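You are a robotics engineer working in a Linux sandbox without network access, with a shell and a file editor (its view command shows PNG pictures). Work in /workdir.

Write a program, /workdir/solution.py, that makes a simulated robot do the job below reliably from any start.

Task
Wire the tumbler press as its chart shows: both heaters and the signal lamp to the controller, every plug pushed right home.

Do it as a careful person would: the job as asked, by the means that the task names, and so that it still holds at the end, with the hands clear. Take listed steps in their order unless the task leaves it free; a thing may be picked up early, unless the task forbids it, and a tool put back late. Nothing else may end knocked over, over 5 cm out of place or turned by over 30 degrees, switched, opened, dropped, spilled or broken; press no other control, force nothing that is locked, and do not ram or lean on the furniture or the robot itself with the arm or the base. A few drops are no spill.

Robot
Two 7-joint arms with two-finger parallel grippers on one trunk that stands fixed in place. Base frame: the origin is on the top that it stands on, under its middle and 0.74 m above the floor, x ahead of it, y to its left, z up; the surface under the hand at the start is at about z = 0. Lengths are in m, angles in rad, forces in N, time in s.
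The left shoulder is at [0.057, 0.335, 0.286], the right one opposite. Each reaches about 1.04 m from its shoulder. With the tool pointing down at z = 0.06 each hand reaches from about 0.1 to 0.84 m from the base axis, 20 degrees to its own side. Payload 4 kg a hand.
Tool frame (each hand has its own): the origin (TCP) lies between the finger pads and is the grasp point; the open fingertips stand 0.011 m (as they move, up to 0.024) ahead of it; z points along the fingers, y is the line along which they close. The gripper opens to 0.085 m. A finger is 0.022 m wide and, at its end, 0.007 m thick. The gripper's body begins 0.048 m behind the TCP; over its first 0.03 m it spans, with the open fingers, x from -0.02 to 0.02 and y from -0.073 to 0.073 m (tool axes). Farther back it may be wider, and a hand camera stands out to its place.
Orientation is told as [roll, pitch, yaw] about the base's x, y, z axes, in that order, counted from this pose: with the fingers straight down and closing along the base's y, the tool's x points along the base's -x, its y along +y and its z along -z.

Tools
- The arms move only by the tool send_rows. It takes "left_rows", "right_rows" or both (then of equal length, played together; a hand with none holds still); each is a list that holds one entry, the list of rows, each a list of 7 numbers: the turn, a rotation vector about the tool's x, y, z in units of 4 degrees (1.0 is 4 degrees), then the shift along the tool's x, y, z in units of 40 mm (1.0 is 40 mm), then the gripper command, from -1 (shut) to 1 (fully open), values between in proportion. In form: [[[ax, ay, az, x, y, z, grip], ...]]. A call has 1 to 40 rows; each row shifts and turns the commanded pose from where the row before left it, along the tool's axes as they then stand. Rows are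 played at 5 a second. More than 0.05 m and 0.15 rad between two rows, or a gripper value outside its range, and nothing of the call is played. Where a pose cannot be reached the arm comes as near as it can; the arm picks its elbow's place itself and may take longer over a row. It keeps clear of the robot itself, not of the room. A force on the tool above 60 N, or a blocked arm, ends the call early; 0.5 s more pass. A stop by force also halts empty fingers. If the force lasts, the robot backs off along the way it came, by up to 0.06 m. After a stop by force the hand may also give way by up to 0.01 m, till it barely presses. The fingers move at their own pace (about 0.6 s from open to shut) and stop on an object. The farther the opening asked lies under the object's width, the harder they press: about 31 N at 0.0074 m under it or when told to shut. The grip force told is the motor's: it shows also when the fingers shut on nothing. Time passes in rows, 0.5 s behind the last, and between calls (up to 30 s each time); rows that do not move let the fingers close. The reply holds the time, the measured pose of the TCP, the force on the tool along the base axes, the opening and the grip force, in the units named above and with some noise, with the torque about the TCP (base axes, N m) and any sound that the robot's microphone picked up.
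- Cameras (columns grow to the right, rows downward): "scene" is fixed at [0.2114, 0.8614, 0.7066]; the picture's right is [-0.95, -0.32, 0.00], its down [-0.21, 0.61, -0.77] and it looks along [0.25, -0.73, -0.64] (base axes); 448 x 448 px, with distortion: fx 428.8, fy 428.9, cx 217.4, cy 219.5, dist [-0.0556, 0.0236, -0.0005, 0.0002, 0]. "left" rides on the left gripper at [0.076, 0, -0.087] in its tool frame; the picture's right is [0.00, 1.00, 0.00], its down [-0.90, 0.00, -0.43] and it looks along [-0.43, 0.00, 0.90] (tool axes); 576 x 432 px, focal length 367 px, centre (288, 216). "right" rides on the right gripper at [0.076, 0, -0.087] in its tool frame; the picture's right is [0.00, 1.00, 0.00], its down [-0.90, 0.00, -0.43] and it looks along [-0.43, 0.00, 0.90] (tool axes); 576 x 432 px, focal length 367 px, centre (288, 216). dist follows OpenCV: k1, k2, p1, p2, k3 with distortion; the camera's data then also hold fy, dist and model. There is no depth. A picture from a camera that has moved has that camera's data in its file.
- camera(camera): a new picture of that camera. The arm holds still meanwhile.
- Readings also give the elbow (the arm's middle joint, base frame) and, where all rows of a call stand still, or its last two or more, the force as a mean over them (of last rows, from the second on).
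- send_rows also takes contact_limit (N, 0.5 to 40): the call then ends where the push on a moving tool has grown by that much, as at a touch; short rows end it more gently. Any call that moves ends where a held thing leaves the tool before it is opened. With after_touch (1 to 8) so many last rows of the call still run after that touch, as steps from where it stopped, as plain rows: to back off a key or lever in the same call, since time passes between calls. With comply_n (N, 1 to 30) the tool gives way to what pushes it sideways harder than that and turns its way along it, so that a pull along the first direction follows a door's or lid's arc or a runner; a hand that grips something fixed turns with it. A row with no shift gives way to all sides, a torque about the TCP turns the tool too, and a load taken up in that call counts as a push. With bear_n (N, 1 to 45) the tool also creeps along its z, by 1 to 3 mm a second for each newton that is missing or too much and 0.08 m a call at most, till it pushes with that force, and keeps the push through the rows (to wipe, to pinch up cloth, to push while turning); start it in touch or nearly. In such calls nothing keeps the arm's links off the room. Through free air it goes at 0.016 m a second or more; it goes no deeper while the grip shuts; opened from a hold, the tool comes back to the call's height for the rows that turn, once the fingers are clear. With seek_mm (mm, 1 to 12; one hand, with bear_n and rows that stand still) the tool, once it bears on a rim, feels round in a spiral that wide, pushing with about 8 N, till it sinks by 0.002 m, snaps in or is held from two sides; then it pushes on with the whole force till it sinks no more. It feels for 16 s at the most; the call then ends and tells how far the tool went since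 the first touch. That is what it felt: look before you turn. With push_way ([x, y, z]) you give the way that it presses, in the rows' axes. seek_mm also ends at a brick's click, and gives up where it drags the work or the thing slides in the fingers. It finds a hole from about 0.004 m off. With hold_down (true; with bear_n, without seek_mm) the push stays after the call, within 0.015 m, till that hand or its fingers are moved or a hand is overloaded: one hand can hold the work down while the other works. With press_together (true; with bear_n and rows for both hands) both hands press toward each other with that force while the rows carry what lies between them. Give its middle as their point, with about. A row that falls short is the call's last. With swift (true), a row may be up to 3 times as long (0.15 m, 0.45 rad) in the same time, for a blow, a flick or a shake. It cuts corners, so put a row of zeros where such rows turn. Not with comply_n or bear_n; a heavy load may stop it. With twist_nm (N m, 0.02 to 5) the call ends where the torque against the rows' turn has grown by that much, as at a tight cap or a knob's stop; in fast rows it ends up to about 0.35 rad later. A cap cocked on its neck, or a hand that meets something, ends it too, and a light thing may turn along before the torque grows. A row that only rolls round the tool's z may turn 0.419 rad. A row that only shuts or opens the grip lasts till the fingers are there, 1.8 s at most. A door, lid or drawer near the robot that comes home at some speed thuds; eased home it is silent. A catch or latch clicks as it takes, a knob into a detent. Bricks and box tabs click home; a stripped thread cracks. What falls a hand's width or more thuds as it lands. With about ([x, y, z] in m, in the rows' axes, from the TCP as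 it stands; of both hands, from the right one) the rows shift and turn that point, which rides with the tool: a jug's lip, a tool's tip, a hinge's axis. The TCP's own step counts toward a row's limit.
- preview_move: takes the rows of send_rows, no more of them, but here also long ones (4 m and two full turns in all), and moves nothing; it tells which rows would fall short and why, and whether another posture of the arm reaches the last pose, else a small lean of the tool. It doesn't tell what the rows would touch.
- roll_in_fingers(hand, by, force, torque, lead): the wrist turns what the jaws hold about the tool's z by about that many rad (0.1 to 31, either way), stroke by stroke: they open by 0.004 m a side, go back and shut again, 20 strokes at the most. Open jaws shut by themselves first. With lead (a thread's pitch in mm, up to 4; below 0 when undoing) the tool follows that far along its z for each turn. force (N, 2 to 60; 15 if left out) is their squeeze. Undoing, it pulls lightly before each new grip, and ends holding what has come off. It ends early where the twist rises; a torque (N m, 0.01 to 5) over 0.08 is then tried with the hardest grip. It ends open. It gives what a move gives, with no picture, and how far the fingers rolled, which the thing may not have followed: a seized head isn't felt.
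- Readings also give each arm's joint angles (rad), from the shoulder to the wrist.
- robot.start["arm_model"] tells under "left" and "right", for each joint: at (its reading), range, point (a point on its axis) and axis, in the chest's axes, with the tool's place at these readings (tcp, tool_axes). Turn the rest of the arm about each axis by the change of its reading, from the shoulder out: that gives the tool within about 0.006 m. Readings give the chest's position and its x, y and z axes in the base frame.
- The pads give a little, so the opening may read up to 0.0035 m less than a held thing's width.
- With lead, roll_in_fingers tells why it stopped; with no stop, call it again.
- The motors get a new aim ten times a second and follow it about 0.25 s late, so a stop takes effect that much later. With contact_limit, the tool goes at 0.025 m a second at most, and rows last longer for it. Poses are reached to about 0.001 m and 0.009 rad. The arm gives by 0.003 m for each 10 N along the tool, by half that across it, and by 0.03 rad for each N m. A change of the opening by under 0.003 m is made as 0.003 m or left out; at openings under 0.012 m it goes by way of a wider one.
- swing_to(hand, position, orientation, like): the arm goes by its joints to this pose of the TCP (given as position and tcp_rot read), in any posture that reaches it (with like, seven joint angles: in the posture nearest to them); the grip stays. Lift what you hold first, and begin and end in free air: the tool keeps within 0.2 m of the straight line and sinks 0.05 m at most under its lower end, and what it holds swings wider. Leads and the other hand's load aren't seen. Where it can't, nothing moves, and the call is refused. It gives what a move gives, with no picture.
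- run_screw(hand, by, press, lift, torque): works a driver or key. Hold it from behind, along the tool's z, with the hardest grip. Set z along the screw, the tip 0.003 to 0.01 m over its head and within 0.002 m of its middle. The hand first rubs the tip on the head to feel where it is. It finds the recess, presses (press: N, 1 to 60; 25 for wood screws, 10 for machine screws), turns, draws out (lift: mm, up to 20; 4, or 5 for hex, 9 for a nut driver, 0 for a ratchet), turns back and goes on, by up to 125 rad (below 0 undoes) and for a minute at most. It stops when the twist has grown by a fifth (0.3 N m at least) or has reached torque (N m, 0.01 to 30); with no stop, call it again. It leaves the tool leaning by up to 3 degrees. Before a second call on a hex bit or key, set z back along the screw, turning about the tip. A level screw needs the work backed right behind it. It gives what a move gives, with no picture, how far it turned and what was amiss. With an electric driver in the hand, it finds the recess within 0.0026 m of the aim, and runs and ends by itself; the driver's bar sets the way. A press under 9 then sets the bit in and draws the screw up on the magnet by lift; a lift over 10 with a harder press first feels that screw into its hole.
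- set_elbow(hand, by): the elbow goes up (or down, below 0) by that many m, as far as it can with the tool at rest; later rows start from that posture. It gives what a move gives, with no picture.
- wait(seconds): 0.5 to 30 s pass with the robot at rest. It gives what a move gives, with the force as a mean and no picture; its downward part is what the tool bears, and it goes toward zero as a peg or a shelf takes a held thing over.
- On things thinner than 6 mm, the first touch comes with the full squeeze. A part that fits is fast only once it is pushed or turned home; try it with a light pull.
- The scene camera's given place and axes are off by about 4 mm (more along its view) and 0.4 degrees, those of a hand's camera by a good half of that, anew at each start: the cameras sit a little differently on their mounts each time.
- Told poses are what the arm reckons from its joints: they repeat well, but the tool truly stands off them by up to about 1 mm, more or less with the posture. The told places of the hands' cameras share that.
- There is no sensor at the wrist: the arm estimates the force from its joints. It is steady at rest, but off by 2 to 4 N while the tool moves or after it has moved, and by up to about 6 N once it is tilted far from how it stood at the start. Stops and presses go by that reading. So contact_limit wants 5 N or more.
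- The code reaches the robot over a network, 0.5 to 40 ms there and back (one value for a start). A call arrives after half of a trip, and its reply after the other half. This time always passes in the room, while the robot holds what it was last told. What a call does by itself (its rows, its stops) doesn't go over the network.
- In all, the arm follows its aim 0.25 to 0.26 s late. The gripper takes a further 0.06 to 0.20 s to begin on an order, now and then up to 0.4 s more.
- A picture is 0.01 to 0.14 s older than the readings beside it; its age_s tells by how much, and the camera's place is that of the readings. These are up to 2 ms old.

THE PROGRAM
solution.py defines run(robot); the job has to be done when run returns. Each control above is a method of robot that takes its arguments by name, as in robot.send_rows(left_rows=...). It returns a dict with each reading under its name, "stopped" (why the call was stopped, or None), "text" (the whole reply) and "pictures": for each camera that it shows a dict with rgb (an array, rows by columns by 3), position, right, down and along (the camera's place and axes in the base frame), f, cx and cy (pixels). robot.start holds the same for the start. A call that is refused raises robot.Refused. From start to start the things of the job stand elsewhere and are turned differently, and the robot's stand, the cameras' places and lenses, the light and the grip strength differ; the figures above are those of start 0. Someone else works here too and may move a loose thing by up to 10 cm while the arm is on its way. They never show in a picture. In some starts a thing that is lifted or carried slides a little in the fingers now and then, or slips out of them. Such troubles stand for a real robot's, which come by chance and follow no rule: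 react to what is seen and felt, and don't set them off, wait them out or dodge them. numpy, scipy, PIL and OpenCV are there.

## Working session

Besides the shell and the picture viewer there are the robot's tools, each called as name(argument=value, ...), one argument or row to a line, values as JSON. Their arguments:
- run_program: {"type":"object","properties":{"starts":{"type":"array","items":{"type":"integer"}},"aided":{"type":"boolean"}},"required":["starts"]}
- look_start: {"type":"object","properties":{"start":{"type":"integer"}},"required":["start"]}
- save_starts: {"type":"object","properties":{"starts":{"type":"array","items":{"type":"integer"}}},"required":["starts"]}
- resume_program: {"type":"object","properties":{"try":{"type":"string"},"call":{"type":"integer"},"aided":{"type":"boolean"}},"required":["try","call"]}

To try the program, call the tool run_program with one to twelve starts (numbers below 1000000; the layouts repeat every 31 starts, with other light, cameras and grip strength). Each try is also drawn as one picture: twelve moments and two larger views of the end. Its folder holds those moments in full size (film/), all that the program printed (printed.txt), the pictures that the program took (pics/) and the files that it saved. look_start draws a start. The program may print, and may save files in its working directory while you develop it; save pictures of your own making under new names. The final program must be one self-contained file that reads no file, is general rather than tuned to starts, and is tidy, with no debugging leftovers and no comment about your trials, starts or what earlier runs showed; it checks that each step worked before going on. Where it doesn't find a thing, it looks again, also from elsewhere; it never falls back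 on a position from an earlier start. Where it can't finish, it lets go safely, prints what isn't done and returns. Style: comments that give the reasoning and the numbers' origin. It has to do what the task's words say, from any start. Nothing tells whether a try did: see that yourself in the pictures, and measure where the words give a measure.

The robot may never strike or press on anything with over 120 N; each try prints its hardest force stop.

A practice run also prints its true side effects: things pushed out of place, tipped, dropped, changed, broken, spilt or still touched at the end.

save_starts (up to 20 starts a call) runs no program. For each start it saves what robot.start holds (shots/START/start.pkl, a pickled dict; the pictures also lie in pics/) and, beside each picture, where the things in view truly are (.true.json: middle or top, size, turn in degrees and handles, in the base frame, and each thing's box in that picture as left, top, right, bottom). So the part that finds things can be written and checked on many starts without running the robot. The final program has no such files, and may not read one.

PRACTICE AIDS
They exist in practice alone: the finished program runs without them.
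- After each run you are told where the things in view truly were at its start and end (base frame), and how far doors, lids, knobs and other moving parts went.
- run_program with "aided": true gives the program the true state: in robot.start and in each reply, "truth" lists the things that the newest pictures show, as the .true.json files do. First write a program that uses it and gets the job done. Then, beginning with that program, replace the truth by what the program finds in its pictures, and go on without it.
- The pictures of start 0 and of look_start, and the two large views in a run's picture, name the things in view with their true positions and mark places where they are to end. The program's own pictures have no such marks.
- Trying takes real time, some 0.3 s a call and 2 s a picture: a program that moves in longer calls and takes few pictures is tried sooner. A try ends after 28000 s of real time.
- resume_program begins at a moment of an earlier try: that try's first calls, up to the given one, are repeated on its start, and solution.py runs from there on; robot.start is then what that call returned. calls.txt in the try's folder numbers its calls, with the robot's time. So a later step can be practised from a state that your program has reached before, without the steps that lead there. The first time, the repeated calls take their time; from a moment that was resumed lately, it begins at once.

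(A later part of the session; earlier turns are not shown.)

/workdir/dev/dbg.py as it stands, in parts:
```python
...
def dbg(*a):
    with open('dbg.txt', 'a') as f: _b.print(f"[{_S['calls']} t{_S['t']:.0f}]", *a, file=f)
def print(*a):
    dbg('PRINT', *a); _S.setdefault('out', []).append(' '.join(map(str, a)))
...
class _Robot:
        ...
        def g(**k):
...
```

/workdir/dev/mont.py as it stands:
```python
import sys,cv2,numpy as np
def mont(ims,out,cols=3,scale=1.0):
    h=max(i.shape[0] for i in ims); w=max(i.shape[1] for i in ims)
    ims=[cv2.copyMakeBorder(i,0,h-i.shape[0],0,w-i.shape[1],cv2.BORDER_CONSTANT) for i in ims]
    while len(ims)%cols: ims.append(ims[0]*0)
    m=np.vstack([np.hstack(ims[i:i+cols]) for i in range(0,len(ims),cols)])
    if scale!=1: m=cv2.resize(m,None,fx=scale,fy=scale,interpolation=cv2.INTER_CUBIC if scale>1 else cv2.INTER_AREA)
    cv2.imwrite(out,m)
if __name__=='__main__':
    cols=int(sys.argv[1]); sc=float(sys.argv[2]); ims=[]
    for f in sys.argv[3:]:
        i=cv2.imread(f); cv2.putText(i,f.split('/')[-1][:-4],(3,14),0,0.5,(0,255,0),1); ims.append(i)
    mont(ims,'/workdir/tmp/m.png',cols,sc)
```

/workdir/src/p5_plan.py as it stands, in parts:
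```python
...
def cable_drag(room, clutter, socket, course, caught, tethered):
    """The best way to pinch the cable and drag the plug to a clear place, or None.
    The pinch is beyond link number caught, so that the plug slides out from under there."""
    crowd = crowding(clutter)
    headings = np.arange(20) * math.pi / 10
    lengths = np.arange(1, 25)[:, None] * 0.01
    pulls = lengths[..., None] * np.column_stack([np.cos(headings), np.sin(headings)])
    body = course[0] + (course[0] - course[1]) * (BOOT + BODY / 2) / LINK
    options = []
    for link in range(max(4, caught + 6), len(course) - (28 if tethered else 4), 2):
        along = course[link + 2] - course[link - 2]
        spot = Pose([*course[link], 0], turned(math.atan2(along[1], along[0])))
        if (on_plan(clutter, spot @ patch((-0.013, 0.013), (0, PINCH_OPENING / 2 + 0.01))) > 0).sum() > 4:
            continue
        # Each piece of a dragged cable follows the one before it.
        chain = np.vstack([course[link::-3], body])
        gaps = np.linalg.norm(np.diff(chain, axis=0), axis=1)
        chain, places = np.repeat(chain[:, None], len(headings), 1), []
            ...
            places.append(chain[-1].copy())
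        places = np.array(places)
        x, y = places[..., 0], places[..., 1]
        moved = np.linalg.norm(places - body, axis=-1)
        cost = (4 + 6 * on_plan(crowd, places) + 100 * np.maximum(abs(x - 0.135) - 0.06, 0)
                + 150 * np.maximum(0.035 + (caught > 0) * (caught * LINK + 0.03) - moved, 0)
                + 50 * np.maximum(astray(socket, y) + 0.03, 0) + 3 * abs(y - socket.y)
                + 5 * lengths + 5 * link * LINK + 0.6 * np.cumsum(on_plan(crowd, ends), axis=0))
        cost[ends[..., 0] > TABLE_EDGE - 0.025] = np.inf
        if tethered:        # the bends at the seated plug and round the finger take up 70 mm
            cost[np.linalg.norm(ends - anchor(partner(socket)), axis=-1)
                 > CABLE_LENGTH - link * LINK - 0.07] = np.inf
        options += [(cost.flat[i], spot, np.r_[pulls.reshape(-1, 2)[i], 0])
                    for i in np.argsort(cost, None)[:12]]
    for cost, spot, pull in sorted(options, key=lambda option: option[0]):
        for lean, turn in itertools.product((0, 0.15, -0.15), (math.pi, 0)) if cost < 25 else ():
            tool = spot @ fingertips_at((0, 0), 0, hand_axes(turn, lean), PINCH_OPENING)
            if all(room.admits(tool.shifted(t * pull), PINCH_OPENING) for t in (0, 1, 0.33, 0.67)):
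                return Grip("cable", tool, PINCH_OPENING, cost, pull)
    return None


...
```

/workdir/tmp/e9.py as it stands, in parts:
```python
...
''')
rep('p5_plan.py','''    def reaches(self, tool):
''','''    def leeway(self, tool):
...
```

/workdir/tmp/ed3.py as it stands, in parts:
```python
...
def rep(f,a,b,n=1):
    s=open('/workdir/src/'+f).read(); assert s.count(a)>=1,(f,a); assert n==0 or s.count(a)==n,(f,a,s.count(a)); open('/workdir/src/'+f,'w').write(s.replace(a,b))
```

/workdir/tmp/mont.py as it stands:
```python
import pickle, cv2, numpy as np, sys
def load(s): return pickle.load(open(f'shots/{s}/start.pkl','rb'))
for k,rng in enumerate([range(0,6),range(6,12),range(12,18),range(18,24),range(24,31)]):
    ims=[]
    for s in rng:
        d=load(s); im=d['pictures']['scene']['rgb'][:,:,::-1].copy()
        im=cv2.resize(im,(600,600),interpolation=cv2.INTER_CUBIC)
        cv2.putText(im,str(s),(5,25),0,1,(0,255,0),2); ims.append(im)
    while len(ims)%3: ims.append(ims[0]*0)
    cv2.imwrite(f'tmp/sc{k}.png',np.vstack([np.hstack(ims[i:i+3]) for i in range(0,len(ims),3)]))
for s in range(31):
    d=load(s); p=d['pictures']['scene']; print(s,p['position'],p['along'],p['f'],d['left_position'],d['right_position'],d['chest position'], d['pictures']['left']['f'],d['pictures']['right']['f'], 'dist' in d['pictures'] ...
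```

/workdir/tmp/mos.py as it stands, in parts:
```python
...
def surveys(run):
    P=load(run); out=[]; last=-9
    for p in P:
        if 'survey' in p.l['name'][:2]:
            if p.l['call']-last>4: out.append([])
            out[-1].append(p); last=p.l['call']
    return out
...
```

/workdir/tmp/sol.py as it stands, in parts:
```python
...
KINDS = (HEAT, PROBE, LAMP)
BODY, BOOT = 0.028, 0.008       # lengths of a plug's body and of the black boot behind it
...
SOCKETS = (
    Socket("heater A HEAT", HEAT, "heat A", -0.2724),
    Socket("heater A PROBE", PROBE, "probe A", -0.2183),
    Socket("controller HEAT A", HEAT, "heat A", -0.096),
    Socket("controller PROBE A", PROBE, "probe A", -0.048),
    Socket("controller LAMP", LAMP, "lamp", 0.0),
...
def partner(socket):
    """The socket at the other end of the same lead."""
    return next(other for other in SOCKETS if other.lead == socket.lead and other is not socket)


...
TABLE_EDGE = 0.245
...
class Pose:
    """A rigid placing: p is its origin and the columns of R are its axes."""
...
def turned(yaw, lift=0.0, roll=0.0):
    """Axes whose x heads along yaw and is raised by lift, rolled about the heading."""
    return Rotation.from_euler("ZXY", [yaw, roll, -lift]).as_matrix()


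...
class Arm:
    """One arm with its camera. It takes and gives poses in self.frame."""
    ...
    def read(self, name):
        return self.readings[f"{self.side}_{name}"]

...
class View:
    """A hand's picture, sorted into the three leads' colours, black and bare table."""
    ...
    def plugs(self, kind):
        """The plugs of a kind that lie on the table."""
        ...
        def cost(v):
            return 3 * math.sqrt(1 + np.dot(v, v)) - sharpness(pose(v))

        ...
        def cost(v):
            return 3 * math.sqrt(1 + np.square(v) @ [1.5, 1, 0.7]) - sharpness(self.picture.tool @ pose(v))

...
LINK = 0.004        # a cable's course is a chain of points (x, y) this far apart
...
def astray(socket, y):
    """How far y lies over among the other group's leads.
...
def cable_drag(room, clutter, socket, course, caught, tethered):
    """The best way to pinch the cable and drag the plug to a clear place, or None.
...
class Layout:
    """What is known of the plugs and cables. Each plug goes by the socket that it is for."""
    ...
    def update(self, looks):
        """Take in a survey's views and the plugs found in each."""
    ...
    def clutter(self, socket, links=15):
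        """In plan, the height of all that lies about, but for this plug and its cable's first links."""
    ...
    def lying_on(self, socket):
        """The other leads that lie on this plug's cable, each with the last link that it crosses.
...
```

```bash
cd /workdir && cat src/p4_cables.py && cat tmp/plantest.py && cat tmp/ed3.py && cat dev/build.sh && cat dev/xord.py
```

```text
# ---------------------------------------------------------------------------
# Seeing cables
# ---------------------------------------------------------------------------

LINK = 0.004        # a cable's course is a chain of points (x, y) this far apart


class Cables:
    """A plan of where the cables of each colour lie, from views with the plugs found in them."""

    def __init__(self, looks):
        pixels = [view.picture.project(PLAN + 0.003 * Z) for view, _ in looks]
        slants = []
        for (view, _), places in zip(looks, pixels):
            eye = view.picture.camera.p
            slants.append(np.where(sample(view.open.astype(np.float32), places) > 0.99,
                                   np.linalg.norm((PLAN - eye)[..., :2], axis=-1) / eye[2], np.inf))
        steepest = np.min(slants, axis=0)
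        self.unseen = np.isinf(steepest)
        self.colour = {kind: np.zeros(steepest.shape, np.float32) for kind in KINDS}
        for (view, plugs), places, slant in zip(looks, pixels, slants):
            margin = round(0.0024 * view.picture.focal[0] / view.picture.camera.p[2])
            for kind in KINDS:
                # Pins and boots pass for grey, so all plugs are left out of the grey map.
                parts = [plug.pose @ PARTS[plug.kind, part] for plug in plugs
                         for part in ("body",) * (plug.kind is kind) + ("boot", "pin") * (kind is LAMP)]
                cable = sample(view.colour[kind] * ~view.picture.covered(parts, margin), places)
                # The steepest view tells best. Views overlap a little, as a hanging cable
                # seems to lie farther off in each and might else fall between two.
                self.colour[kind] = np.maximum(self.colour[kind], cable * (slant < steepest + 0.12))

    def take_over(self, newer, place):
        """Use a newer plan round a place, as far as it shows the table there."""
        told = ~newer.unseen & (np.linalg.norm((PLAN - place)[..., :2], axis=-1) < 0.04)
        for kind in KINDS:
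            self.colour[kind][told] = newer.colour[kind][told]

    def others(self, kind):
        return np.max([self.colour[other] for other in KINDS if other is not kind], axis=0)

    def follow(self, plug):
        """A cable's course from its plug on: a beam search for the smooth line, as long as the
        cable, that keeps best to its colour. Where it may be hidden costs less than bare table."""
        own = cv2.GaussianBlur(self.colour[plug.kind], (0, 0), 1.0)
        reward = np.minimum(2.6 * own + 0.8 * np.maximum(self.others(plug.kind), self.unseen), 2)
        turns = np.array([-0.32, -0.14, -0.05, 0, 0.05, 0.14, 0.32])
        lines = (plug.pose @ BOOT_END)[None, None, :2]
        headings, scores = np.array([plug.pose.heading + math.pi]), np.zeros(1)
        for _ in range(round(CABLE_LENGTH / LINK) - 2):
            parent = np.repeat(np.arange(len(lines)), len(turns))
            headings = (headings[:, None] + turns).ravel()
            tips = lines[parent, -1] + LINK * np.column_stack([np.cos(headings), np.sin(headings)])
            scores = (scores[:, None] - 7 * turns ** 2).ravel() + sample(reward, plan_cells(tips))
            # Of lines that have come to the same place and heading, only the best goes on.
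            order = np.argsort(-scores)
            states = np.column_stack([tips / 0.002, headings / 0.15]).round()[order]
            kept = order[np.sort(np.unique(states, axis=0, return_index=True)[1])[:250]]
            lines = np.concatenate([lines[parent[kept]], tips[kept, None]], 1)
            headings, scores = headings[kept], scores[kept]
        return lines[0]

    def beneath(self, kind, course):
        """Which points of a course are hidden by a cable of another colour."""
        return (on_plan(self.colour[kind], course) < 0.5) & (on_plan(self.others(kind), course) > 0.5)


def crossings(a, b):
    """The numbers of the links of line a that cross line b."""
    def sides(line, points):
        along, to = np.diff(line, axis=0)[:, None], points - line[:-1, None]
        return along[..., 0] * to[..., 1] > along[..., 1] * to[..., 0]
    return np.nonzero(np.diff(sides(a, b), axis=1) & np.diff(sides(b, a), axis=1).T)[0]
from h import *
F=pickle.load(open('frames.pkl','rb')); rng=np.random.default_rng(0)
class A(Arm):
    pose=property(lambda s:s._p)
    def read(s,n): return s.opening
empty=np.zeros(PLAN.shape[:2]); fails=Counter()
for n in (0,1,2,8,11,12,14,22,28):
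    a=A(None,F[n][1],{}); a.frame=Pose(*F[n][0])
    for s in SOCKETS:
        room=Room(a,set(SOCKETS)-{s}); ok=0; tot=0
        def rt(name,p,g,lv,op):
            a._p=p; a.opening=op
            try: room.route(g,lv); return 1
            except Trouble: fails[n,s.name,name]+=1; return 0
        look=a.viewpoint((0.11,0.15*np.sign(s.y),0.35),math.pi,-0.3)
        for k in range(12):
            pl=Plug(s.kind,Pose([rng.uniform(0.03,0.22),s.y+rng.uniform(-0.16,0.16),s.kind.height/2],turned(rng.uniform(-math.pi,math.pi))))
            g=side_grip(room,empty,s,pl); tot+=1
            if not g: continue
            ok+=1; t=pl.pose@g.tool; rt('to',look,t.shifted(HOVER*Z),TRAVEL_LEVEL,g.opening)
            held=as_gripped(g.tool.inverse()).shifted([rng.normal()*0.0005,0,rng.normal()*0.0005]); st=seat(room,s,held)
            if st is None: fails[n,s.name,'seat']+=1; continue
            c=stage(room,st); rt('stage',t,c,c.p[2]+0.017,s.kind.width); b=st.shifted([s.kind.pin+0.004,0,0]); rt('before',c,b,0,s.kind.width); rt('back',b,c,0,s.kind.width); rt('out',st,b,0,s.kind.width)
            rt('up',st.shifted(HOVER*Z),look,TRAVEL_LEVEL,g.opening)
        if ok<4: print(n,s.name,'grips',ok,tot)
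        t=rear_push(room,s)
        if t is None: fails[n,s.name,'rear']+=1
        else:
            room=Room(a,set(SOCKETS)); rt('rear to',look,t.shifted([s.kind.pin+0.002,0,HOVER]),TRAVEL_LEVEL,0.03); rt('rear up',t.shifted(HOVER*Z),look,TRAVEL_LEVEL,0.03)
print(fails)
import re
def rep(f,a,b,n=1):
    s=open('/workdir/src/'+f).read(); assert s.count(a)>=1,(f,a); assert n==0 or s.count(a)==n,(f,a,s.count(a)); open('/workdir/src/'+f,'w').write(s.replace(a,b))
#!/bin/bash
# dev/build.sh [extra files...]  -> solution.py with debug wrapper ; dev/build.sh final -> clean
cd /workdir
if [ "$1" = final ]; then cat $(ls src/p*.py | LC_ALL=C sort) | grep -v '# DEV$' > solution.py; else cat $(ls src/p*.py | LC_ALL=C sort) "$@" dev/dbg.py > solution.py; fi
cat $(ls src/p*.py | LC_ALL=C sort) | grep -v '# DEV$' > tmp/sol.py
python3 -m py_compile solution.py && wc -l solution.py

# ---- order stress (dev only): one or two plugs are left till last
_choose = Layout.choose
def choose(self):
    if not hasattr(self, 'late'):
        r = np.random.default_rng(int(abs(self.arm.mount.p[0]) * 1e7))
        self.late = {SOCKETS[i] for i in r.choice([2, 3, 4, 4, 5, 6, 7, 7, 7], 2)}
        dbg('PRINT', 'LATE', [tag(s) for s in self.late])
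    courses = self.courses
    if len(self.seated | self.late) < 10:
        class C(dict):
            def __contains__(s, k): return dict.__contains__(s, k) and k not in self.late
        self.courses = C(courses)
        c = _choose(self); self.courses = courses
        if c: return c
    return _choose(self)
Layout.choose = choose
```

```bash
cd /workdir && ls runs | grep 038 && dev/d 038_start139 170 | tail -40; cat tmp/v.py; cat tmp/h.py
```

```text
038_start131
038_start132
038_start133
038_start134
038_start135
038_start136
038_start137
038_start138
038_start139
038_start140
038_start142
038_start148
[435 t878] options 
[435 t878] options 
[435 t878] ===== hA- rear 0
[440 t891] feel 8 went 12.1 True [0.4 0.6]
[444 t895] push -0.8:5 -1.1:9 -0.9:14 -1.1:19 [19.3 -4. -4.] [-271.7 66.1]
[445 t896] pressed to [-0.5472 0.5277 0.2791]
[447 t899] ===== pA- rear 0
[456 t912] feel 8 went 15.9 True [0.5 0.4]
[460 t915] push -0.9:6 -0.9:9 -1.0:14 -1.1:19 [18.7 -1.1 -2.3] [-217.5 66.3]
[461 t916] pressed to [-0.4105 0.4507 0.6791]
[463 t919] ===== hA+ rear 0
[468 t928] feel 8 went 12.2 True [-0.1 0.1]
[471 t931] push -0.6:6 -0.8:9 -0.8:15 [14.8 -0.6 -0.7] [-96.2 66.1]
[472 t932] pressed to [-0.2797 -0.2269 0.4791]
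[474 t935] ===== pA+ rear 0
[480 t945] feel 8 went 15.1 True [-0.3 0.9]
[484 t949] push 0.1:6 -0.2:9 -0.9:13 -0.9:18 [18.5 -0.8 -2.7] [-47.9 67.]
[485 t950] pressed to [-0.2132 -0.0729 1.3791]
[487 t953] ===== hB- rear 0
[494 t964] feel 8 went 12.4 True [-0.5 1.1]
[497 t967] push -0.5:5 -0.7:10 -0.8:15 [14.8 -0.4 -4.3] [47.7 66.6]
[498 t968] pressed to [-0.3631 -0.0479 0.0791]
[500 t971] ===== pB- rear 0
[505 t980] feel 8 went 16.4 True [-0.4 0.9]
[509 t983] push -0.6:4 -0.9:8 -1.0:13 -1.2:18 [17.7 -1.1 -3.7] [95.5 67.]
[510 t984] pressed to [-0.4379 -0.4596 1.1791]
[512 t988] ===== hB+ rear 0
[518 t998] feel 8 went 12.0 True [-1.1 0.9]
[521 t1001] push -1.0:6 -0.9:10 -1.1:15 [14.6 1.1 -4.8] [307.6 67.]
[522 t1002] pressed to [-0.8101 -0.1326 0.5791]
[524 t1005] ===== pB+ rear 0
[530 t1015] feel 8 went 16.4 True [-1. 0.7]
[534 t1018] push -0.8:4 -1.1:8 -1.1:12 -1.4:18 [18. 1.1 -2.7] [361.2 66.8]
[535 t1019] pressed to [-0.5319 -0.7753 0.6791]
[547 t1040] plugs MISSING ['controller LAMP', 'lamp SIGNAL']
[551 t1048] plugs MISSING ['controller LAMP', 'lamp SIGNAL']
[561 t1062] plugs MISSING ['controller LAMP', 'lamp SIGNAL']
[561 t1062] options 
[561 t1062] options 
[561 t1062] PRINT Not done: controller LAMP, lamp SIGNAL
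from h import *
# usage: v.py run cols scale call call ...
P=load(sys.argv[1]); ims=[]
for c in map(int,sys.argv[4:]):
    p=min(P,key=lambda p:abs(p.l['call']-c)); im=p.rgb[...,::-1].copy(); cv2.putText(im,f"{p.l['call']} {p.l['name'][1]}",(3,18),0,0.7,(0,160,0),2); ims.append(im)
mont(ims,'/workdir/tmp/m.png',int(sys.argv[2]),float(sys.argv[3]))
import sys,glob,pickle,math,time; sys.path[:0]=['/workdir/dev','/workdir/tmp']
import numpy as np,cv2
import sol; from sol import *
from mont import mont
np.set_printoptions(precision=4,suppress=True,linewidth=200)
def load(run):
    out=[]
    for l in pickle.load(open(sorted(glob.glob(f'/workdir/runs/{run}/log.pkl')+glob.glob(f'/workdir/runs/{run}_*/log.pkl'))[0] if not run.endswith('.pkl') else run,'rb')):
        p=Picture(dict(rgb=l['rgb'],right=X,down=Y,along=Z,position=X,f=367.1,cx=288,cy=216),Pose(*l['cam']),Pose(*l['tool']),l['opening']); p.l=l; out.append(p)
    return out
def old():
    "survey pictures of the early runs"
    import cal
    E={0:[-3.47,-0.35,4.66,4.19,-0.77,-0.11,297.04,21.05,-45.04],1:[-0.26,0.17,-3.02,-6.76,-2.34,-4.26,473.2,-127.43,45.01],2:[2.08,-3.19,1.77,-0.75,3.26,-4.44,402.82,-56.29,45.02],3:[1.02,1.04,2.15,-2.19,-0.46,2.77,367.43,20.79,-45.06],4:[-1.97,-0.65,2.79,0.56,3.49,0.92,473.61,-127.68,44.95],5:[2.98,0.72,0.49,-2.26,1.6,-0.55,473.95,-127.29,44.9],6:[-3.2,0.34,3.55,0.5,0.95,2.04,403.,-126.82,45.01],7:[1.1,-0.44,-3.63,-1.93,-1.85,-0.6,403.42,-126.65,44.92],8:[0.08,1.23,0.38,0.76,2.24,2.23,403.76,-126.8,44.98]}
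    R=[]
    for i,f in enumerate(sorted(glob.glob('/workdir/runs/00[78]*/log.pkl'))):
        e=np.array(E[i]); fr=Pose([e[6]/1e3,e[7]/1e3,0],turned(math.radians(e[8]))); m=Pose(NOMINAL_MOUNT.p+e[:3]/1e3,NOMINAL_MOUNT.R@Rotation.from_rotvec(e[3:6]/1e3).as_matrix()); out=[]
        for l in pickle.load(open(f,'rb')):
            if l['name']!='survey': continue
            h=l['cam']; t=fr.inverse()@Pose(l['last'][h+'_position'],Rotation.from_euler('xyz',l['last'][h+'_tcp_rot']).as_matrix()@FINGERS_DOWN)
            p=Picture(l['pic'],t@m,t,0.085); p.l=dict(frame=(fr.p,fr.R),side=h,truth=[(t['name'][:4],fr.inverse()@np.array(t['centre']),round(math.degrees(wrap(math.radians(t['yaw']+90)-fr.heading))),t['tilt']) for t in l['truth'] if t['name'].endswith('plug')]); out.append(p)
        R.append(out)
    return R
def g8(a): return cv2.cvtColor(np.uint8(np.clip(a,0,1)*255),cv2.COLOR_GRAY2BGR)
```

```bash
cd /workdir && dev/d 038_start139 170 | grep -n -E "=====|pinch|PRINT|MISSING" | head -70; grep -h pinch runs/02[67]_*/dbg.txt runs/030_*/dbg.txt runs/038_*/dbg.txt | cut -c1-120
```

```text
2:[27 t48] PRINT LATE ['lp+']
4:[27 t48] ===== hB- sides 0.0
16:[58 t114] ===== pA+ sides 0.0
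28:[87 t176] ===== hA+ cable 4.6
30:[97 t191] pinch [0.125 -0.0382 0.0235] [0.0411 -0.0566 0.] 0.0033
33:[113 t226] ===== hB+ sides 0.0
45:[146 t282] ===== pB- sides 0.0
57:[181 t348] ===== lp- ends 5.0
65:[201 t399] ===== hA+ tips 3.0
73:[222 t449] ===== hA+ sides 0.0
85:[256 t515] ===== pA- sides 0.0
97:[290 t577] ===== pB+ sides 0.0
109:[324 t636] ===== hA- sides 0.0
122:[362 t703] ===== lp- tips 15.0
124:[365 t713] PRINT controller LAMP: a cable lies across the plug
127:[377 t742] ===== lp- tips 17.5
133:[384 t762] PRINT controller LAMP: carrying ended early: stopped in row 9 (right hand): the force on the tool changed by as much as was asked; the commanded pose now lies 
137:[399 t799] ===== lp- cable 5.6
139:[405 t812] pinch [0.0672 0.0091 0.0235] [0.1375 0.0999 0.] 0.0033
141:[421 t854] plugs MISSING ['controller LAMP', 'lamp SIGNAL']
142:[425 t863] plugs MISSING ['controller LAMP', 'lamp SIGNAL']
143:[435 t878] plugs MISSING ['controller LAMP', 'lamp SIGNAL']
146:[435 t878] ===== hA- rear 0
150:[447 t899] ===== pA- rear 0
154:[463 t919] ===== hA+ rear 0
158:[474 t935] ===== pA+ rear 0
162:[487 t953] ===== hB- rear 0
166:[500 t971] ===== pB- rear 0
170:[512 t988] ===== hB+ rear 0
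174:[524 t1005] ===== pB+ rear 0
178:[547 t1040] plugs MISSING ['controller LAMP', 'lamp SIGNAL']
179:[551 t1048] plugs MISSING ['controller LAMP', 'lamp SIGNAL']
180:[561 t1062] plugs MISSING ['controller LAMP', 'lamp SIGNAL']
183:[561 t1062] PRINT Not done: controller LAMP, lamp SIGNAL
[132 t246] pinch [ 0.2014 -0.1418  0.0249] [-0.1456 -0.1058  0.    ] 0.0015
[33 t58] pinch [ 0.0646 -0.0357  0.0235] [ 0.0371 -0.1141  0.    ] 0.0036
[221 t458] pinch [ 0.1609 -0.0049  0.0235] [-0.   -0.11  0.  ] 0.002
[35 t62] pinch [ 0.1143 -0.0205  0.0235] [-0.   -0.08  0.  ] 0.0031
[275 t546] pinch [ 0.0502 -0.1361  0.0249] [ 0.0647 -0.047   0.    ] 0.002
[332 t652] pinch [ 0.1019 -0.1732  0.0235] [-0.0235 -0.0324  0.    ] 0.0017
[69 t125] pinch [0.066  0.1267 0.0235] [0.0402 0.1236 0.    ] 0.0038
[91 t172] pinch [ 0.134  -0.0368  0.0235] [-0.0411 -0.0566  0.    ] 0.0021
[359 t696] pinch [0.0822 0.2033 0.0235] [-0.0411  0.0566  0.    ] 0.0038
[471 t914] pinch [0.1182 0.1377 0.0235] [-0.0124 -0.038   0.    ] 0.0032
[185 t378] pinch [0.051  0.1668 0.0235] [ 0.0647 -0.047   0.    ] 0.0019
[75 t165] pinch [ 0.0687 -0.136   0.0235] [ 0.0705 -0.0971  0.    ] 0.0036
[417 t865] pinch [0.0989 0.2155 0.0235] [-0.0294 -0.0405  0.    ] 0.0024
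[35 t60] pinch [0.1411 0.0176 0.0235] [-0.   -0.14  0.  ] 0.0035
[317 t646] pinch [0.1432 0.283  0.0235] [-0.0405 -0.0294  0.    ] 0.0033
[128 t254] pinch [ 0.141  -0.0506  0.0235] [ 0.047  -0.0647  0.    ] 0.0023
[378 t730] pinch [0.1486 0.273  0.0235] [-0.0155 -0.0476  0.    ] 0.0013
[427 t822] pinch [0.1173 0.2485 0.0235] [ 0.0155 -0.0476  0.    ] 0.0017
[70 t131] pinch [ 0.1738 -0.017   0.0235] [0.   0.07 0.  ] 0.002
[182 t363] pinch [ 0.0518 -0.0112  0.0249] [ 0.1052 -0.0764  0.    ] 0.0017
[166 t326] pinch [ 0.0543 -0.1342  0.0249] [0.1141 0.0371 0.    ] 0.0037
[425 t814] pinch [0.1376 0.3383 0.0235] [ 0.0235 -0.0324  0.    ] 0.0015
[186 t375] pinch [0.102  0.084  0.0235] [0.   0.05 0.  ] 0.0017
[300 t599] pinch [0.1174 0.043  0.0235] [0.0124 0.038  0.    ] 0.0026
[180 t372] pinch [0.0988 0.0975 0.0235] [0.038  0.0124 0.    ] 0.0018
[33 t61] pinch [0.1077 0.031  0.0235] [-0.   -0.14  0.  ] 0.0031
[172 t347] pinch [ 0.1742 -0.0446  0.0235] [0.0309 0.0951 0.    ] 0.0019
[194 t398] pinch [ 0.0363 -0.1284  0.0249] [0.11 0.   0.  ] 0.0029
[486 t970] pinch [ 0.0921 -0.0729  0.0235] [-0.   -0.06  0.  ] 0.0031
[545 t1076] pinch [ 0.0943 -0.3128  0.0249] [0.0124 0.038  0.    ] 0.0031
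[66 t129] pinch [ 0.0501 -0.1273  0.0249] [ 0.0728 -0.0529  0.    ] 0.0036
[311 t616] pinch [ 0.1468 -0.0648  0.0235] [0.0711 0.2187 0.    ] 0.0028
[365 t734] pinch [ 0.1896 -0.0352  0.0235] [-0.   -0.22  0.  ] 0.0028
[252 t521] pinch [ 0.0511 -0.1335  0.0249] [ 0.0566 -0.0411  0.    ] 0.002
[298 t612] pinch [0.1196 0.1854 0.0235] [-0.   -0.05  0.  ] 0.0016
[223 t457] pinch [ 0.0461 -0.1455  0.0235] [0.0761 0.0247 0.    ] 0.0016
[245 t502] pinch [ 0.136  -0.0817  0.0235] [ 0.0405 -0.0294  0.    ] 0.0027
[95 t209] pinch [0.1636 0.0704 0.0235] [ 0.038  -0.0124  0.    ] 0.0033
[117 t260] pinch [ 0.1241 -0.0385  0.0235] [ 0.0216 -0.0666  0.    ] 0.0033
[143 t313] pinch [ 0.1699 -0.0613  0.0235] [ 0.0353 -0.0485  0.    ] 0.0022
[430 t934] pinch [0.0763 0.2271 0.0235] [ 0.0185 -0.0571  0.    ] 0.0022
[688 t1442] pinch [ 0.0877 -0.0163  0.0235] [0.047  0.0647 0.    ] 0.0022
[337 t714] pinch [0.1538 0.171  0.0235] [ 0.0647 -0.047   0.    ] 0.0016
[421 t846] pinch [0.0843 0.0083 0.0235] [0.038  0.0124 0.    ] 0.002
[347 t700] pinch [ 0.1219 -0.1029  0.0235] [0.   0.19 0.  ] 0.0027
[135 t250] pinch [ 0.2005 -0.143   0.0249] [-0.1456 -0.1058  0.    ] 0.0022
[188 t358] pinch [ 0.1606 -0.0489  0.0235] [0.0371 0.1141 0.    ] 0.0022
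[33 t59] pinch [ 0.0642 -0.0362  0.0235] [ 0.0371 -0.1141  0.    ] 0.0034
[111 t216] pinch [0.0354 0.1324 0.0235] [0.1133 0.0823 0.    ] 0.0023
[200 t399] pinch [ 0.1331 -0.0208  0.0235] [0.0278 0.0856 0.    ] 0.0027
[33 t60] pinch [ 0.115  -0.0216  0.0235] [-0.   -0.08  0.  ] 0.0036
[273 t541] pinch [ 0.0704 -0.1247  0.0235] [ 0.0216 -0.0666  0.    ] 0.0024
[328 t644] pinch [ 0.085  -0.1716  0.0235] [-0.0235 -0.0324  0.    ] 0.002
[64 t121] pinch [0.0661 0.1268 0.0235] [0.0402 0.1236 0.    ] 0.0036
[86 t167] pinch [ 0.1349 -0.0364  0.0235] [-0.0216 -0.0666  0.    ] 0.0017
[322 t636] pinch [0.0906 0.221  0.0235] [-0.0235  0.0324  0.    ] 0.0041
[76 t162] pinch [ 0.0641 -0.1297  0.0235] [ 0.0705 -0.0971  0.    ] 0.0031
[251 t519] pinch [ 0.1274 -0.0093  0.0235] [0.   0.06 0.  ] 0.0015
[34 t60] pinch [0.1381 0.0245 0.0235] [-0.   -0.14  0.  ] 0.0028
[250 t480] pinch [0.1697 0.2862 0.0235] [-0.0476 -0.0155  0.    ] 0.0028
[129 t256] pinch [0.1038 0.0913 0.0235] [-0.0353  0.0485  0.    ] 0.0025
[37 t72] pinch [0.1077 0.0307 0.0235] [-0.   -0.14  0.  ] 0.0032
[233 t472] pinch [ 0.0309 -0.1326  0.0235] [ 0.1052 -0.0764  0.    ] 0.0024
[330 t662] pinch [ 0.1134 -0.1648  0.0235] [-0.0405 -0.0294  0.    ] 0.0016
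[389 t779] pinch [ 0.0786 -0.2935  0.0235] [0.  0.1 0. ] 0.0019
[453 t897] pinch [ 0.0948 -0.3095  0.0249] [0.0124 0.038  0.    ] 0.0035
[63 t129] pinch [ 0.0499 -0.1274  0.0249] [ 0.0728 -0.0529  0.    ] 0.0036
[279 t537] pinch [ 0.1377 -0.2765  0.0249] [-0.1942 -0.1411  0.    ] 0.002
[301 t592] pinch [-0.0505 -0.4009  0.0249] [0.2283 0.0742 0.    ] 0.002
[429 t845] pinch [ 0.0948 -0.0044  0.0235] [0.0882 0.1214 0.    ] 0.0028
[128 t276] pinch [ 0.0543 -0.1356  0.0235] [ 0.0566 -0.0411  0.    ] 0.002
[252 t518] pinch [ 0.1071 -0.1345  0.0235] [-0.   -0.04  0.  ] 0.002
[338 t677] pinch [ 0.1075 -0.1598  0.0235] [-0.0124 -0.038   0.    ] 0.002
[428 t860] pinch [0.1435 0.2138 0.0235] [ 0.0324 -0.0235  0.    ] 0.0015
[97 t185] pinch [ 0.0436 -0.1426  0.0235] [ 0.0761 -0.0247  0.    ] 0.002
[119 t231] pinch [0.0991 0.2185 0.0249] [-0.0476  0.0155  0.    ] 0.0024
[178 t342] pinch [ 0.1047 -0.1644  0.0235] [-0.0124 -0.038   0.    ] 0.0015
[97 t191] pinch [ 0.125  -0.0382  0.0235] [ 0.0411 -0.0566  0.    ] 0.0033
[405 t812] pinch [0.0672 0.0091 0.0235] [0.1375 0.0999 0.    ] 0.0033
[390 t762] pinch [0.1606 0.1666 0.0235] [0.0309 0.0951 0.    ] 0.0029
[124 t259] pinch [ 0.1382 -0.0549  0.0235] [0.034  0.1046 0.    ] 0.0016
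[306 t643] pinch [ 0.1365 -0.1428  0.0235] [ 0.0809 -0.0588  0.    ] 0.0036
[491 t998] pinch [ 0.0541 -0.0225  0.0235] [ 0.1052 -0.0764  0.    ] 0.0024
[547 t1109] pinch [0.1388 0.1933 0.0235] [0.   0.11 0.  ] 0.0029
```

```bash
cd /workdir && cp -r src src_v3 && cd tmp && python3 - <<'E'
from ed3 import rep
rep('p5_plan.py','''    body = course[0] + (course[0] - course[1]) * (BOOT + BODY / 2) / LINK
    options = []
''','''    body, far_body = course[[0, -1]] + (course[[0, -1]] - course[[1, -2]]) * (BOOT + BODY / 2) / LINK
    options = []
''')
rep('p5_plan.py','''        cost[ends[..., 0] > TABLE_EDGE - 0.025] = np.inf
''','''        cost[ends[..., 0] > TABLE_EDGE - 0.025] = np.inf
        # But a cable is also stiff enough to push what lies ahead of the pinch over the edge.
        slack = np.vstack([body, course[:link]] if tethered else [body, course, far_body])
        outermost = np.where((slack - course[link]) @ pulls[0].T > 0, slack[:, :1], 0).max(0)
        cost[(pulls[..., 0] > 0.005) & (outermost + pulls[..., 0] > TABLE_EDGE - 0.02)] = np.inf
''')
E
cd .. && cat tmp/mos.py | head -60; grep -n "CABLE_LENGTH =\|TABLE_EDGE =" src/*.py
```

```text
from h import *
def column(p):
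    fr=Pose(*p.l['frame']); return fr.inverse()@[0.057,-0.335 if p.l['side']=='left' else 0.335,0.286]
def surveys(run):
    P=load(run); out=[]; last=-9
    for p in P:
        if 'survey' in p.l['name'][:2]:
            if p.l['call']-last>4: out.append([])
            out[-1].append(p); last=p.l['call']
    return out
def mosaic(ps):
    im=np.zeros((*PLAN.shape[:2],3),np.uint8); sl=np.full(PLAN.shape[:2],9.)
    for p in ps:
        px=p.project(PLAN+0.003*Z).astype(np.float32); a=np.linalg.norm((PLAN-p.camera.p)[...,:2],axis=-1)/p.camera.p[2]
        ok=(a<sl)&(px[...,0]>0)&(px[...,0]<575)&(px[...,1]>0)&(px[...,1]<431)
        im[ok]=cv2.remap(p.rgb[...,::-1].copy(),px,None,1)[ok]; sl[ok]=a[ok]
    for s in SOCKETS: cv2.circle(im,cell([0,s.y]),4,dict(heat=(0,0,255),probe=(0,255,255),lamp=(255,255,255))[s.kind.name],-1)
    return im
def cell(p): return tuple(int(round(v)) for v in ((p[1]-PLAN[0,0,1])/PLAN_PIXEL,(p[0]-PLAN[0,0,0])/PLAN_PIXEL))
def crop(im): return im[80:,100:-90]
if __name__=='__main__':
    ims=[]
    for r in sys.argv[1:]:
        im=crop(mosaic(surveys(r)[0][:4])).copy(); cv2.putText(im,r,(3,22),0,0.8,(0,160,0),2); ims.append(im)
    mont(ims,'/workdir/tmp/m.png',2,0.68)
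src/p1_core.py:51:CABLE_LENGTH = 0.335
src/p1_core.py:99:TABLE_EDGE = 0.245
```

```bash
cd /workdir && cp tmp/sol.py tmp/sol_old.py && dev/build.sh final && cat dev/dbg.py && cat dev/mkres.py && sed -n 1,130p src/p1_core.py
```

```text
1745 solution.py


# ======== DEV ONLY ========
import pickle as _pk, builtins as _b, sys as _sys, traceback as _tb, time as _time
np.set_printoptions(precision=4, suppress=True, linewidth=200)
_LOG = []; _J = []; _S = dict(truth=None, arm=None, calls=0, t=0)
def dbg(*a):
    with open('dbg.txt', 'a') as f: _b.print(f"[{_S['calls']} t{_S['t']:.0f}]", *a, file=f)
def print(*a):
    dbg('PRINT', *a); _S.setdefault('out', []).append(' '.join(map(str, a)))
def truth_plugs():
    a = _S['arm']; out = []
    for t in _S['truth'] or []:
        if t['name'].endswith('plug'):
            out.append((t['name'][:4], a.frame.inverse() @ np.array(t['centre']), round(math.degrees(wrap(math.radians(t['yaw'] + 90) - a.frame.heading))), t['tilt']))
    return out
def tnear(p):
    l = truth_plugs()
    return min(l, key=lambda t: np.linalg.norm(t[1] - p)) if l else None
class _Robot:
    def __init__(s, r): s._r = r; s.start = r.start; s.Refused = r.Refused; _S['truth'] = r.start.get('truth')
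    def __getattr__(s, n):
        f = getattr(s._r, n)
        def g(**k):
            r = f(**k); _S['calls'] += 1; _S['t'] = r.get('time', _S['t'])
            if 'truth' in r: _S['truth'] = r['truth']
            if _S['arm'] is not None:
                a = _S['arm']
                if a.side + '_elbow' in r: _J.append((_S['calls'], n, r[a.side + '_joint angles'], a.frame.inverse() @ np.array(r[a.side + '_elbow']), a.frame.inverse() @ np.array(r[a.side + '_position']), r[a.side + '_tcp_rot'], np.array(r[a.side + '_force']) @ a.frame.R, r[a.side + '_grip_width'], a.shoulder))
            if True:
                ex = [l for l in r['text'].split('\n') if l and not l.startswith(('left_', 'right_', 'time', 'chest', 'left joints', 'right joints'))]
                if n == 'camera': ex = [l for l in ex if 'heard' in l]
                ex = [l[:110] for l in ex if 'changed by as much' not in l and l != 'heard: snap' and not l.startswith('stops so far')]
                if ex: dbg('   >>', n, ex)
            return r
        return g
_picture = Arm.picture
def _pic(self):
    p = _picture(self); _S['arm'] = self
    fr = _sys._getframe(1); names = []
    while fr and len(names) < 3: names.append(fr.f_code.co_name); fr = fr.f_back
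    _LOG.append(dict(name=names, call=_S['calls'], rgb=p.rgb, cam=(p.camera.p, p.camera.R), tool=(p.tool.p, p.tool.R), opening=p.opening,
                     frame=(self.frame.p, self.frame.R), side=self.side, truth=truth_plugs(), extra=dict(_S.get('extra', {})), seated=[s.name for s in _S['layout'].seated] if 'layout' in _S else []))
    return p
Arm.picture = _pic
_run = run
def run(robot):
    t0 = _time.process_time()
    try: _run(_Robot(robot))
    except Exception:
        dbg(_tb.format_exc()); _b.print(_tb.format_exc()[-700:])
    _pk.dump(_LOG, open('log.pkl', 'wb')); _pk.dump(_J, open('joints.pkl', 'wb'))
    _b.print('\n'.join(_S.get('out', [])[-1:])[-200:], '| calls', _S['calls'], 't', _S['t'], 'cpu', round(_time.process_time() - t0))
def dbg_plugs(job, plugs):
    _S['layout'] = job
    out = []
    for s, p in job.loose.items():
        t = tnear(p.pose.p)
        out.append(f"{tag(s)}({p.pose.p[0]*1000:.0f},{p.pose.p[1]*1000:.0f},{math.degrees(p.pose.heading):.0f}|{p.fit:.2f})")
    extra = [f"{p.kind.name}({p.pose.p[0]*1000:.0f},{p.pose.p[1]*1000:.0f}|{p.fit:.2f})" for p in plugs if p not in job.loose.values()]
    dbg('plugs', ' '.join(out), 'EXTRA ' + ' '.join(extra) if extra else '', 'MISSING ' + str([s.name for s in SOCKETS if s not in job.loose and s not in job.seated]) if len(job.loose) + len(job.seated) < 10 else '')
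def tag(s): return f"{s.lead[0]}{s.lead[-1]}{'+' if s.y > partner(s).y else '-'}"
import sys,pickle,glob,numpy as np
# mkres.py LOGRUN "seated names,..." -> dev/xr.py (skips find_press, for resume)
l=pickle.load(open(glob.glob('/workdir/runs/'+sys.argv[1]+'*/log.pkl')[0],'rb'))[-1]
tp,tR=l['tool']; cp,cR=l['cam']; mp=(cp-tp)@tR; mR=tR.T@cR
open('/workdir/dev/xr.py','w').write(f'''

def find_press(robot):
    arm = Arm(robot, {l['side']!r}, dict(robot.start))
    arm.frame = Pose({l['frame'][0].tolist()}, np.array({l['frame'][1].tolist()}))
    arm.mount = Pose({mp.tolist()}, np.array({mR.tolist()}))
    _S['arm'] = arm
    return arm
_jinit = Job.__init__
def _ji(self, arm):
    _jinit(self, arm)
    self.layout.seated |= {{s for s in SOCKETS if s.name in {sys.argv[2].split(',')!r}}}
    self.home |= self.layout.seated
Job.__init__ = _ji
''')
"""Wire the tumbler press: two heater leads, two probe leads and the lamp lead.

One arm does the work with its own camera; the other is parked aside. The program
finds the press, measures it and the camera's mount together, and then repeats:
survey the table, choose a plug, pick it up, check how it sits in the fingers and
push it in till it snaps. A plug that cannot be taken where it lies is first moved
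to a clear place. At the end each plug is pressed once more from behind, which
tells by touch that it is right home, and a last survey checks all ten by sight.

Lengths are in m, angles in rad, forces in N. Once the press is found, all places
are in the press frame: the origin lies on the table under the controller's LAMP
socket, x points out of the sockets, y runs from heater A to heater B, z is up.
"""
import itertools
import math
import re
from collections import Counter
from dataclasses import dataclass
from functools import lru_cache

import cv2
import numpy as np
from scipy import ndimage
from scipy.optimize import least_squares, linear_sum_assignment, minimize
from scipy.spatial.transform import Rotation

X, Y, Z = np.eye(3)


# ---------------------------------------------------------------------------
# The equipment. Its sizes were measured in calibrated hand-camera pictures.
# ---------------------------------------------------------------------------

@dataclass(frozen=True)
class Kind:
    """A sort of lead. Its plugs are round, or else flat and wider than high."""
    name: str
    round: bool
    width: float
    height: float
    pin: float
    pin_width: float
    cable: float


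HEAT = Kind("heat", True, 0.0155, 0.0155, 0.010, 0.005, 0.005)      # red
PROBE = Kind("probe", True, 0.0125, 0.0125, 0.014, 0.003, 0.003)    # yellow
LAMP = Kind("lamp", False, 0.018, 0.012, 0.009, 0.012, 0.004)       # grey
KINDS = (HEAT, PROBE, LAMP)
BODY, BOOT = 0.028, 0.008       # lengths of a plug's body and of the black boot behind it
CABLE_LENGTH = 0.335
SOCKET_Z = 0.045


@dataclass(frozen=True)
class Socket:
    """A socket, and the lead that the chart runs to it."""
    name: str
    kind: Kind
    lead: str
    y: float


# The chart runs each heater's HEAT and PROBE to the controller's sockets with that
# heater's letter (A is the blue heater, B the orange one), and LAMP to the lamp.
SOCKETS = (
    Socket("heater A HEAT", HEAT, "heat A", -0.2724),
    Socket("heater A PROBE", PROBE, "probe A", -0.2183),
    Socket("controller HEAT A", HEAT, "heat A", -0.096),
    Socket("controller PROBE A", PROBE, "probe A", -0.048),
    Socket("controller LAMP", LAMP, "lamp", 0.0),
    Socket("controller HEAT B", HEAT, "heat B", 0.048),
    Socket("controller PROBE B", PROBE, "probe B", 0.096),
    Socket("lamp SIGNAL", LAMP, "lamp", 0.195),
    Socket("heater B HEAT", HEAT, "heat B", 0.3083),
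    Socket("heater B PROBE", PROBE, "probe B", 0.3624),
)


def partner(socket):
    """The socket at the other end of the same lead."""
    return next(other for other in SOCKETS if other.lead == socket.lead and other is not socket)


# Boxes as lowest and highest corner: controller, heater bases, lamp base, the
# heaters' levers and the chart. Upright cylinders as x, y, radius and top: the
# two heaters and the lamp's dome.
BOXES = np.array([
    [[-0.110, -0.125, 0], [0, 0.125, 0.080]],
    [[-0.120, -0.305, 0], [0, -0.185, 0.070]],
    [[-0.120, 0.275, 0], [0, 0.395, 0.070]],
    [[-0.052, 0.169, 0], [0, 0.221, 0.070]],
    [[-0.080, -0.205, 0], [-0.040, -0.175, 0.235]],
    [[-0.080, 0.375, 0], [-0.040, 0.405, 0.235]],
    [[-0.150, -0.190, 0], [-0.120, 0.190, 0.310]],
])
CYLINDERS = ((-0.062, -0.245, 0.040, 0.185), (-0.064, 0.335, 0.043, 0.185),
             (-0.026, 0.195, 0.016, 0.125))
TABLE_EDGE = 0.245
OVERHEAD = 0.41         # a swing of the arm may sink by 0.05, and from here still clears the chart


# ---------------------------------------------------------------------------
# Poses and pictures
# ---------------------------------------------------------------------------

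class Pose:
    """A rigid placing: p is its origin and the columns of R are its axes."""

    def __init__(self, p=(0, 0, 0), R=np.eye(3)):
        self.p, self.R = np.array(p, float), R

    def __matmul__(self, other):
        if isinstance(other, Pose):
            return Pose(self @ other.p, self.R @ other.R)
        return np.asarray(other) @ self.R.T + self.p

    def inverse(self):
        return Pose(-self.p @ self.R, self.R.T)

    def shifted(self, by):
        return Pose(self.p + by, self.R)

    def angle_to(self, other):
        return Rotation.from_matrix(self.R.T @ other.R).magnitude()

    @property
    def heading(self):
        return math.atan2(self.R[1, 0], self.R[0, 0])
```

```bash
cd /workdir/tmp && cat > dragtest.py <<'E'
from mos import *
import re, sol_old
from multiprocessing import Pool
def tag(s): return f"{s.lead[0]}{s.lead[-1]}{'+' if s.y > partner(s).y else '-'}"
TAG={tag(s):s for s in SOCKETS}
def one(run):
    txt=open(f'/workdir/runs/{run}/dbg.txt').read(); out=[]
    drags=[(int(m[1]),TAG[m[2]]) for m in re.finditer(r'\[(\d+) t\d+\] ===== (\S+) cable',txt)]
    pin={int(m[1]):m[2] for m in re.finditer(r'\[(\d+) t\d+\] pinch (.*)',txt)}
    S=surveys(run)
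    for call,s in drags:
        k=min((c for c in pin if c>call),default=None)
        if k is None or float(pin[k].split('[')[2].split()[0])<=0.005: continue
        ps=[v for v in S if v[-1].l['call']<=call][-1]
        a=Arm(None,ps[0].l['side'],{}); a.frame=Pose(*ps[0].l['frame'])
        L=Layout(a); L.seated={q for q in SOCKETS if q.name in ps[0].l['seated']}
        line=[l for l in txt.split('\n') if ' plugs ' in l and int(l[1:].split()[0])<=call][-1]
        for m in re.finditer(r'(\w\w[+-])\((-?\d+),(-?\d+),(-?\d+)',line): L.last_seen[TAG[m[1]]]=Pose([int(m[2])/1e3,int(m[3])/1e3,0],turned(math.radians(int(m[4]))))
        looks=[]
        for p in ps:
            v=View(p,a.other_shoulder,L.seated); looks.append((v,[pl for kind in KINDS for pl in v.plugs(kind)]))
        L.update(looks)
        if s not in L.courses: continue
        on=L.lying_on(s); caught=max((l for o,l in on.items() if astray(s,o.y)>0),default=0); t=partner(s) in L.seated
        new=cable_drag(L.room,L.clutter(s,None),s,L.courses[s],caught,t)
        sol_old.partner=partner; old=sol_old.cable_drag(L.room,L.clutter(s,None),s,L.courses[s],caught,t)
        f=lambda g:None if g is None else (round(g.cost,1),g.tool.p[:2].round(3).tolist(),g.pull[:2].round(3).tolist())
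        out.append(f"{run} {call} {tag(s)} {'T' if t else 'u'} "+('same' if f(old)==f(new) else f"{f(old)} -> {f(new)}"))
    return out
if __name__=='__main__':
    cv2.setNumThreads(1)
    runs=[r.split('/')[-2] for g in ('026','027','030','038') for r in sorted(glob.glob(f'/workdir/runs/{g}_*/dbg.txt'))]
    for o in Pool(4).imap(one,runs):
        for l in o: print(l)
E
nproc; timeout 560 python3 dragtest.py
```

```text
2
026_start32 27 hA+ u same
026_start34 269 pA+ u same
026_start35 63 hB- u same
026_start36 179 pB- u same
026_start37 69 hA+ u same
026_start53 119 pA+ u same
026_start53 418 lp+ T same
026_start56 172 pA+ T same
027_start39 160 hA+ u same
027_start39 416 pB+ T same
027_start40 293 hB- u same
027_start41 174 pB- u same
027_start42 166 lp- T same
027_start42 188 pA+ u same
027_start42 536 hA- T same
027_start43 59 hA+ u same
027_start43 305 lp- u (np.float64(6.9), [0.147, -0.065], [0.071, 0.219]) -> (np.float64(7.2), [0.147, -0.065], [0.0, 0.24])
027_start44 242 pA+ u same
027_start45 216 pA+ u same
027_start45 239 hA+ u (np.float64(4.4), [0.136, -0.082], [0.04, -0.029]) -> (np.float64(4.5), [0.136, -0.082], [0.019, -0.057])
027_start46 85 hB- u (np.float64(4.4), [0.164, 0.07], [0.038, -0.012]) -> (np.float64(4.7), [0.209, 0.085], [0.0, 0.05])
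027_start46 111 hA+ u same
027_start46 133 pA+ u (np.float64(4.6), [0.17, -0.061], [0.035, -0.049]) -> (np.float64(4.9), [0.175, -0.076], [-0.0, -0.08])
027_start46 379 lp- u same
027_start46 394 lp- u same
027_start46 424 lp+ u same
027_start46 503 lp- T same
027_start46 637 lp- T same
027_start46 682 lp- T same
027_start48 331 lp+ T same
027_start49 413 lp- T same
030_start124 180 lp- T same
030_start125 27 hA+ u same
030_start125 102 pB- u same
030_start125 194 lp- u same
030_start127 267 pA+ u same
030_start128 58 hB- u same
030_start130 67 hA+ u same
038_start135 225 pA+ u same
038_start135 446 hA- T same
038_start136 56 hA+ u same
038_start136 295 pA- u (np.float64(7.9), [-0.051, -0.401], [0.228, 0.074]) -> (np.float64(10.9), [-0.046, -0.416], [-0.04, 0.0])
038_start136 419 lp- T same
038_start137 122 pA+ u same
038_start137 422 lp+ T same
038_start138 89 pA+ u same
038_start139 87 hA+ u same
038_start139 399 lp- u (np.float64(5.6), [0.067, 0.009], [0.138, 0.1]) -> (np.float64(8.0), [0.067, 0.009], [0.076, 0.105])
038_start140 383 pB- T same
038_start148 116 lp- T same
038_start148 299 hA+ u same
038_start148 485 pA+ T same
```

```bash
cd /workdir && dev/build.sh final && python3 tmp/unused.py 108; grep -n -i -E "dbg|DEV|_S\[|truth|start [0-9]|trial|run [0-9]" solution.py; cp solution.py tmp/final_v3.py; cd tmp && timeout 500 python3 plantest.py
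```

```text
1745 solution.py
unused global [('_', 1124)]
undefined set()
22 heater B PROBE grips 2 12
Counter()
```

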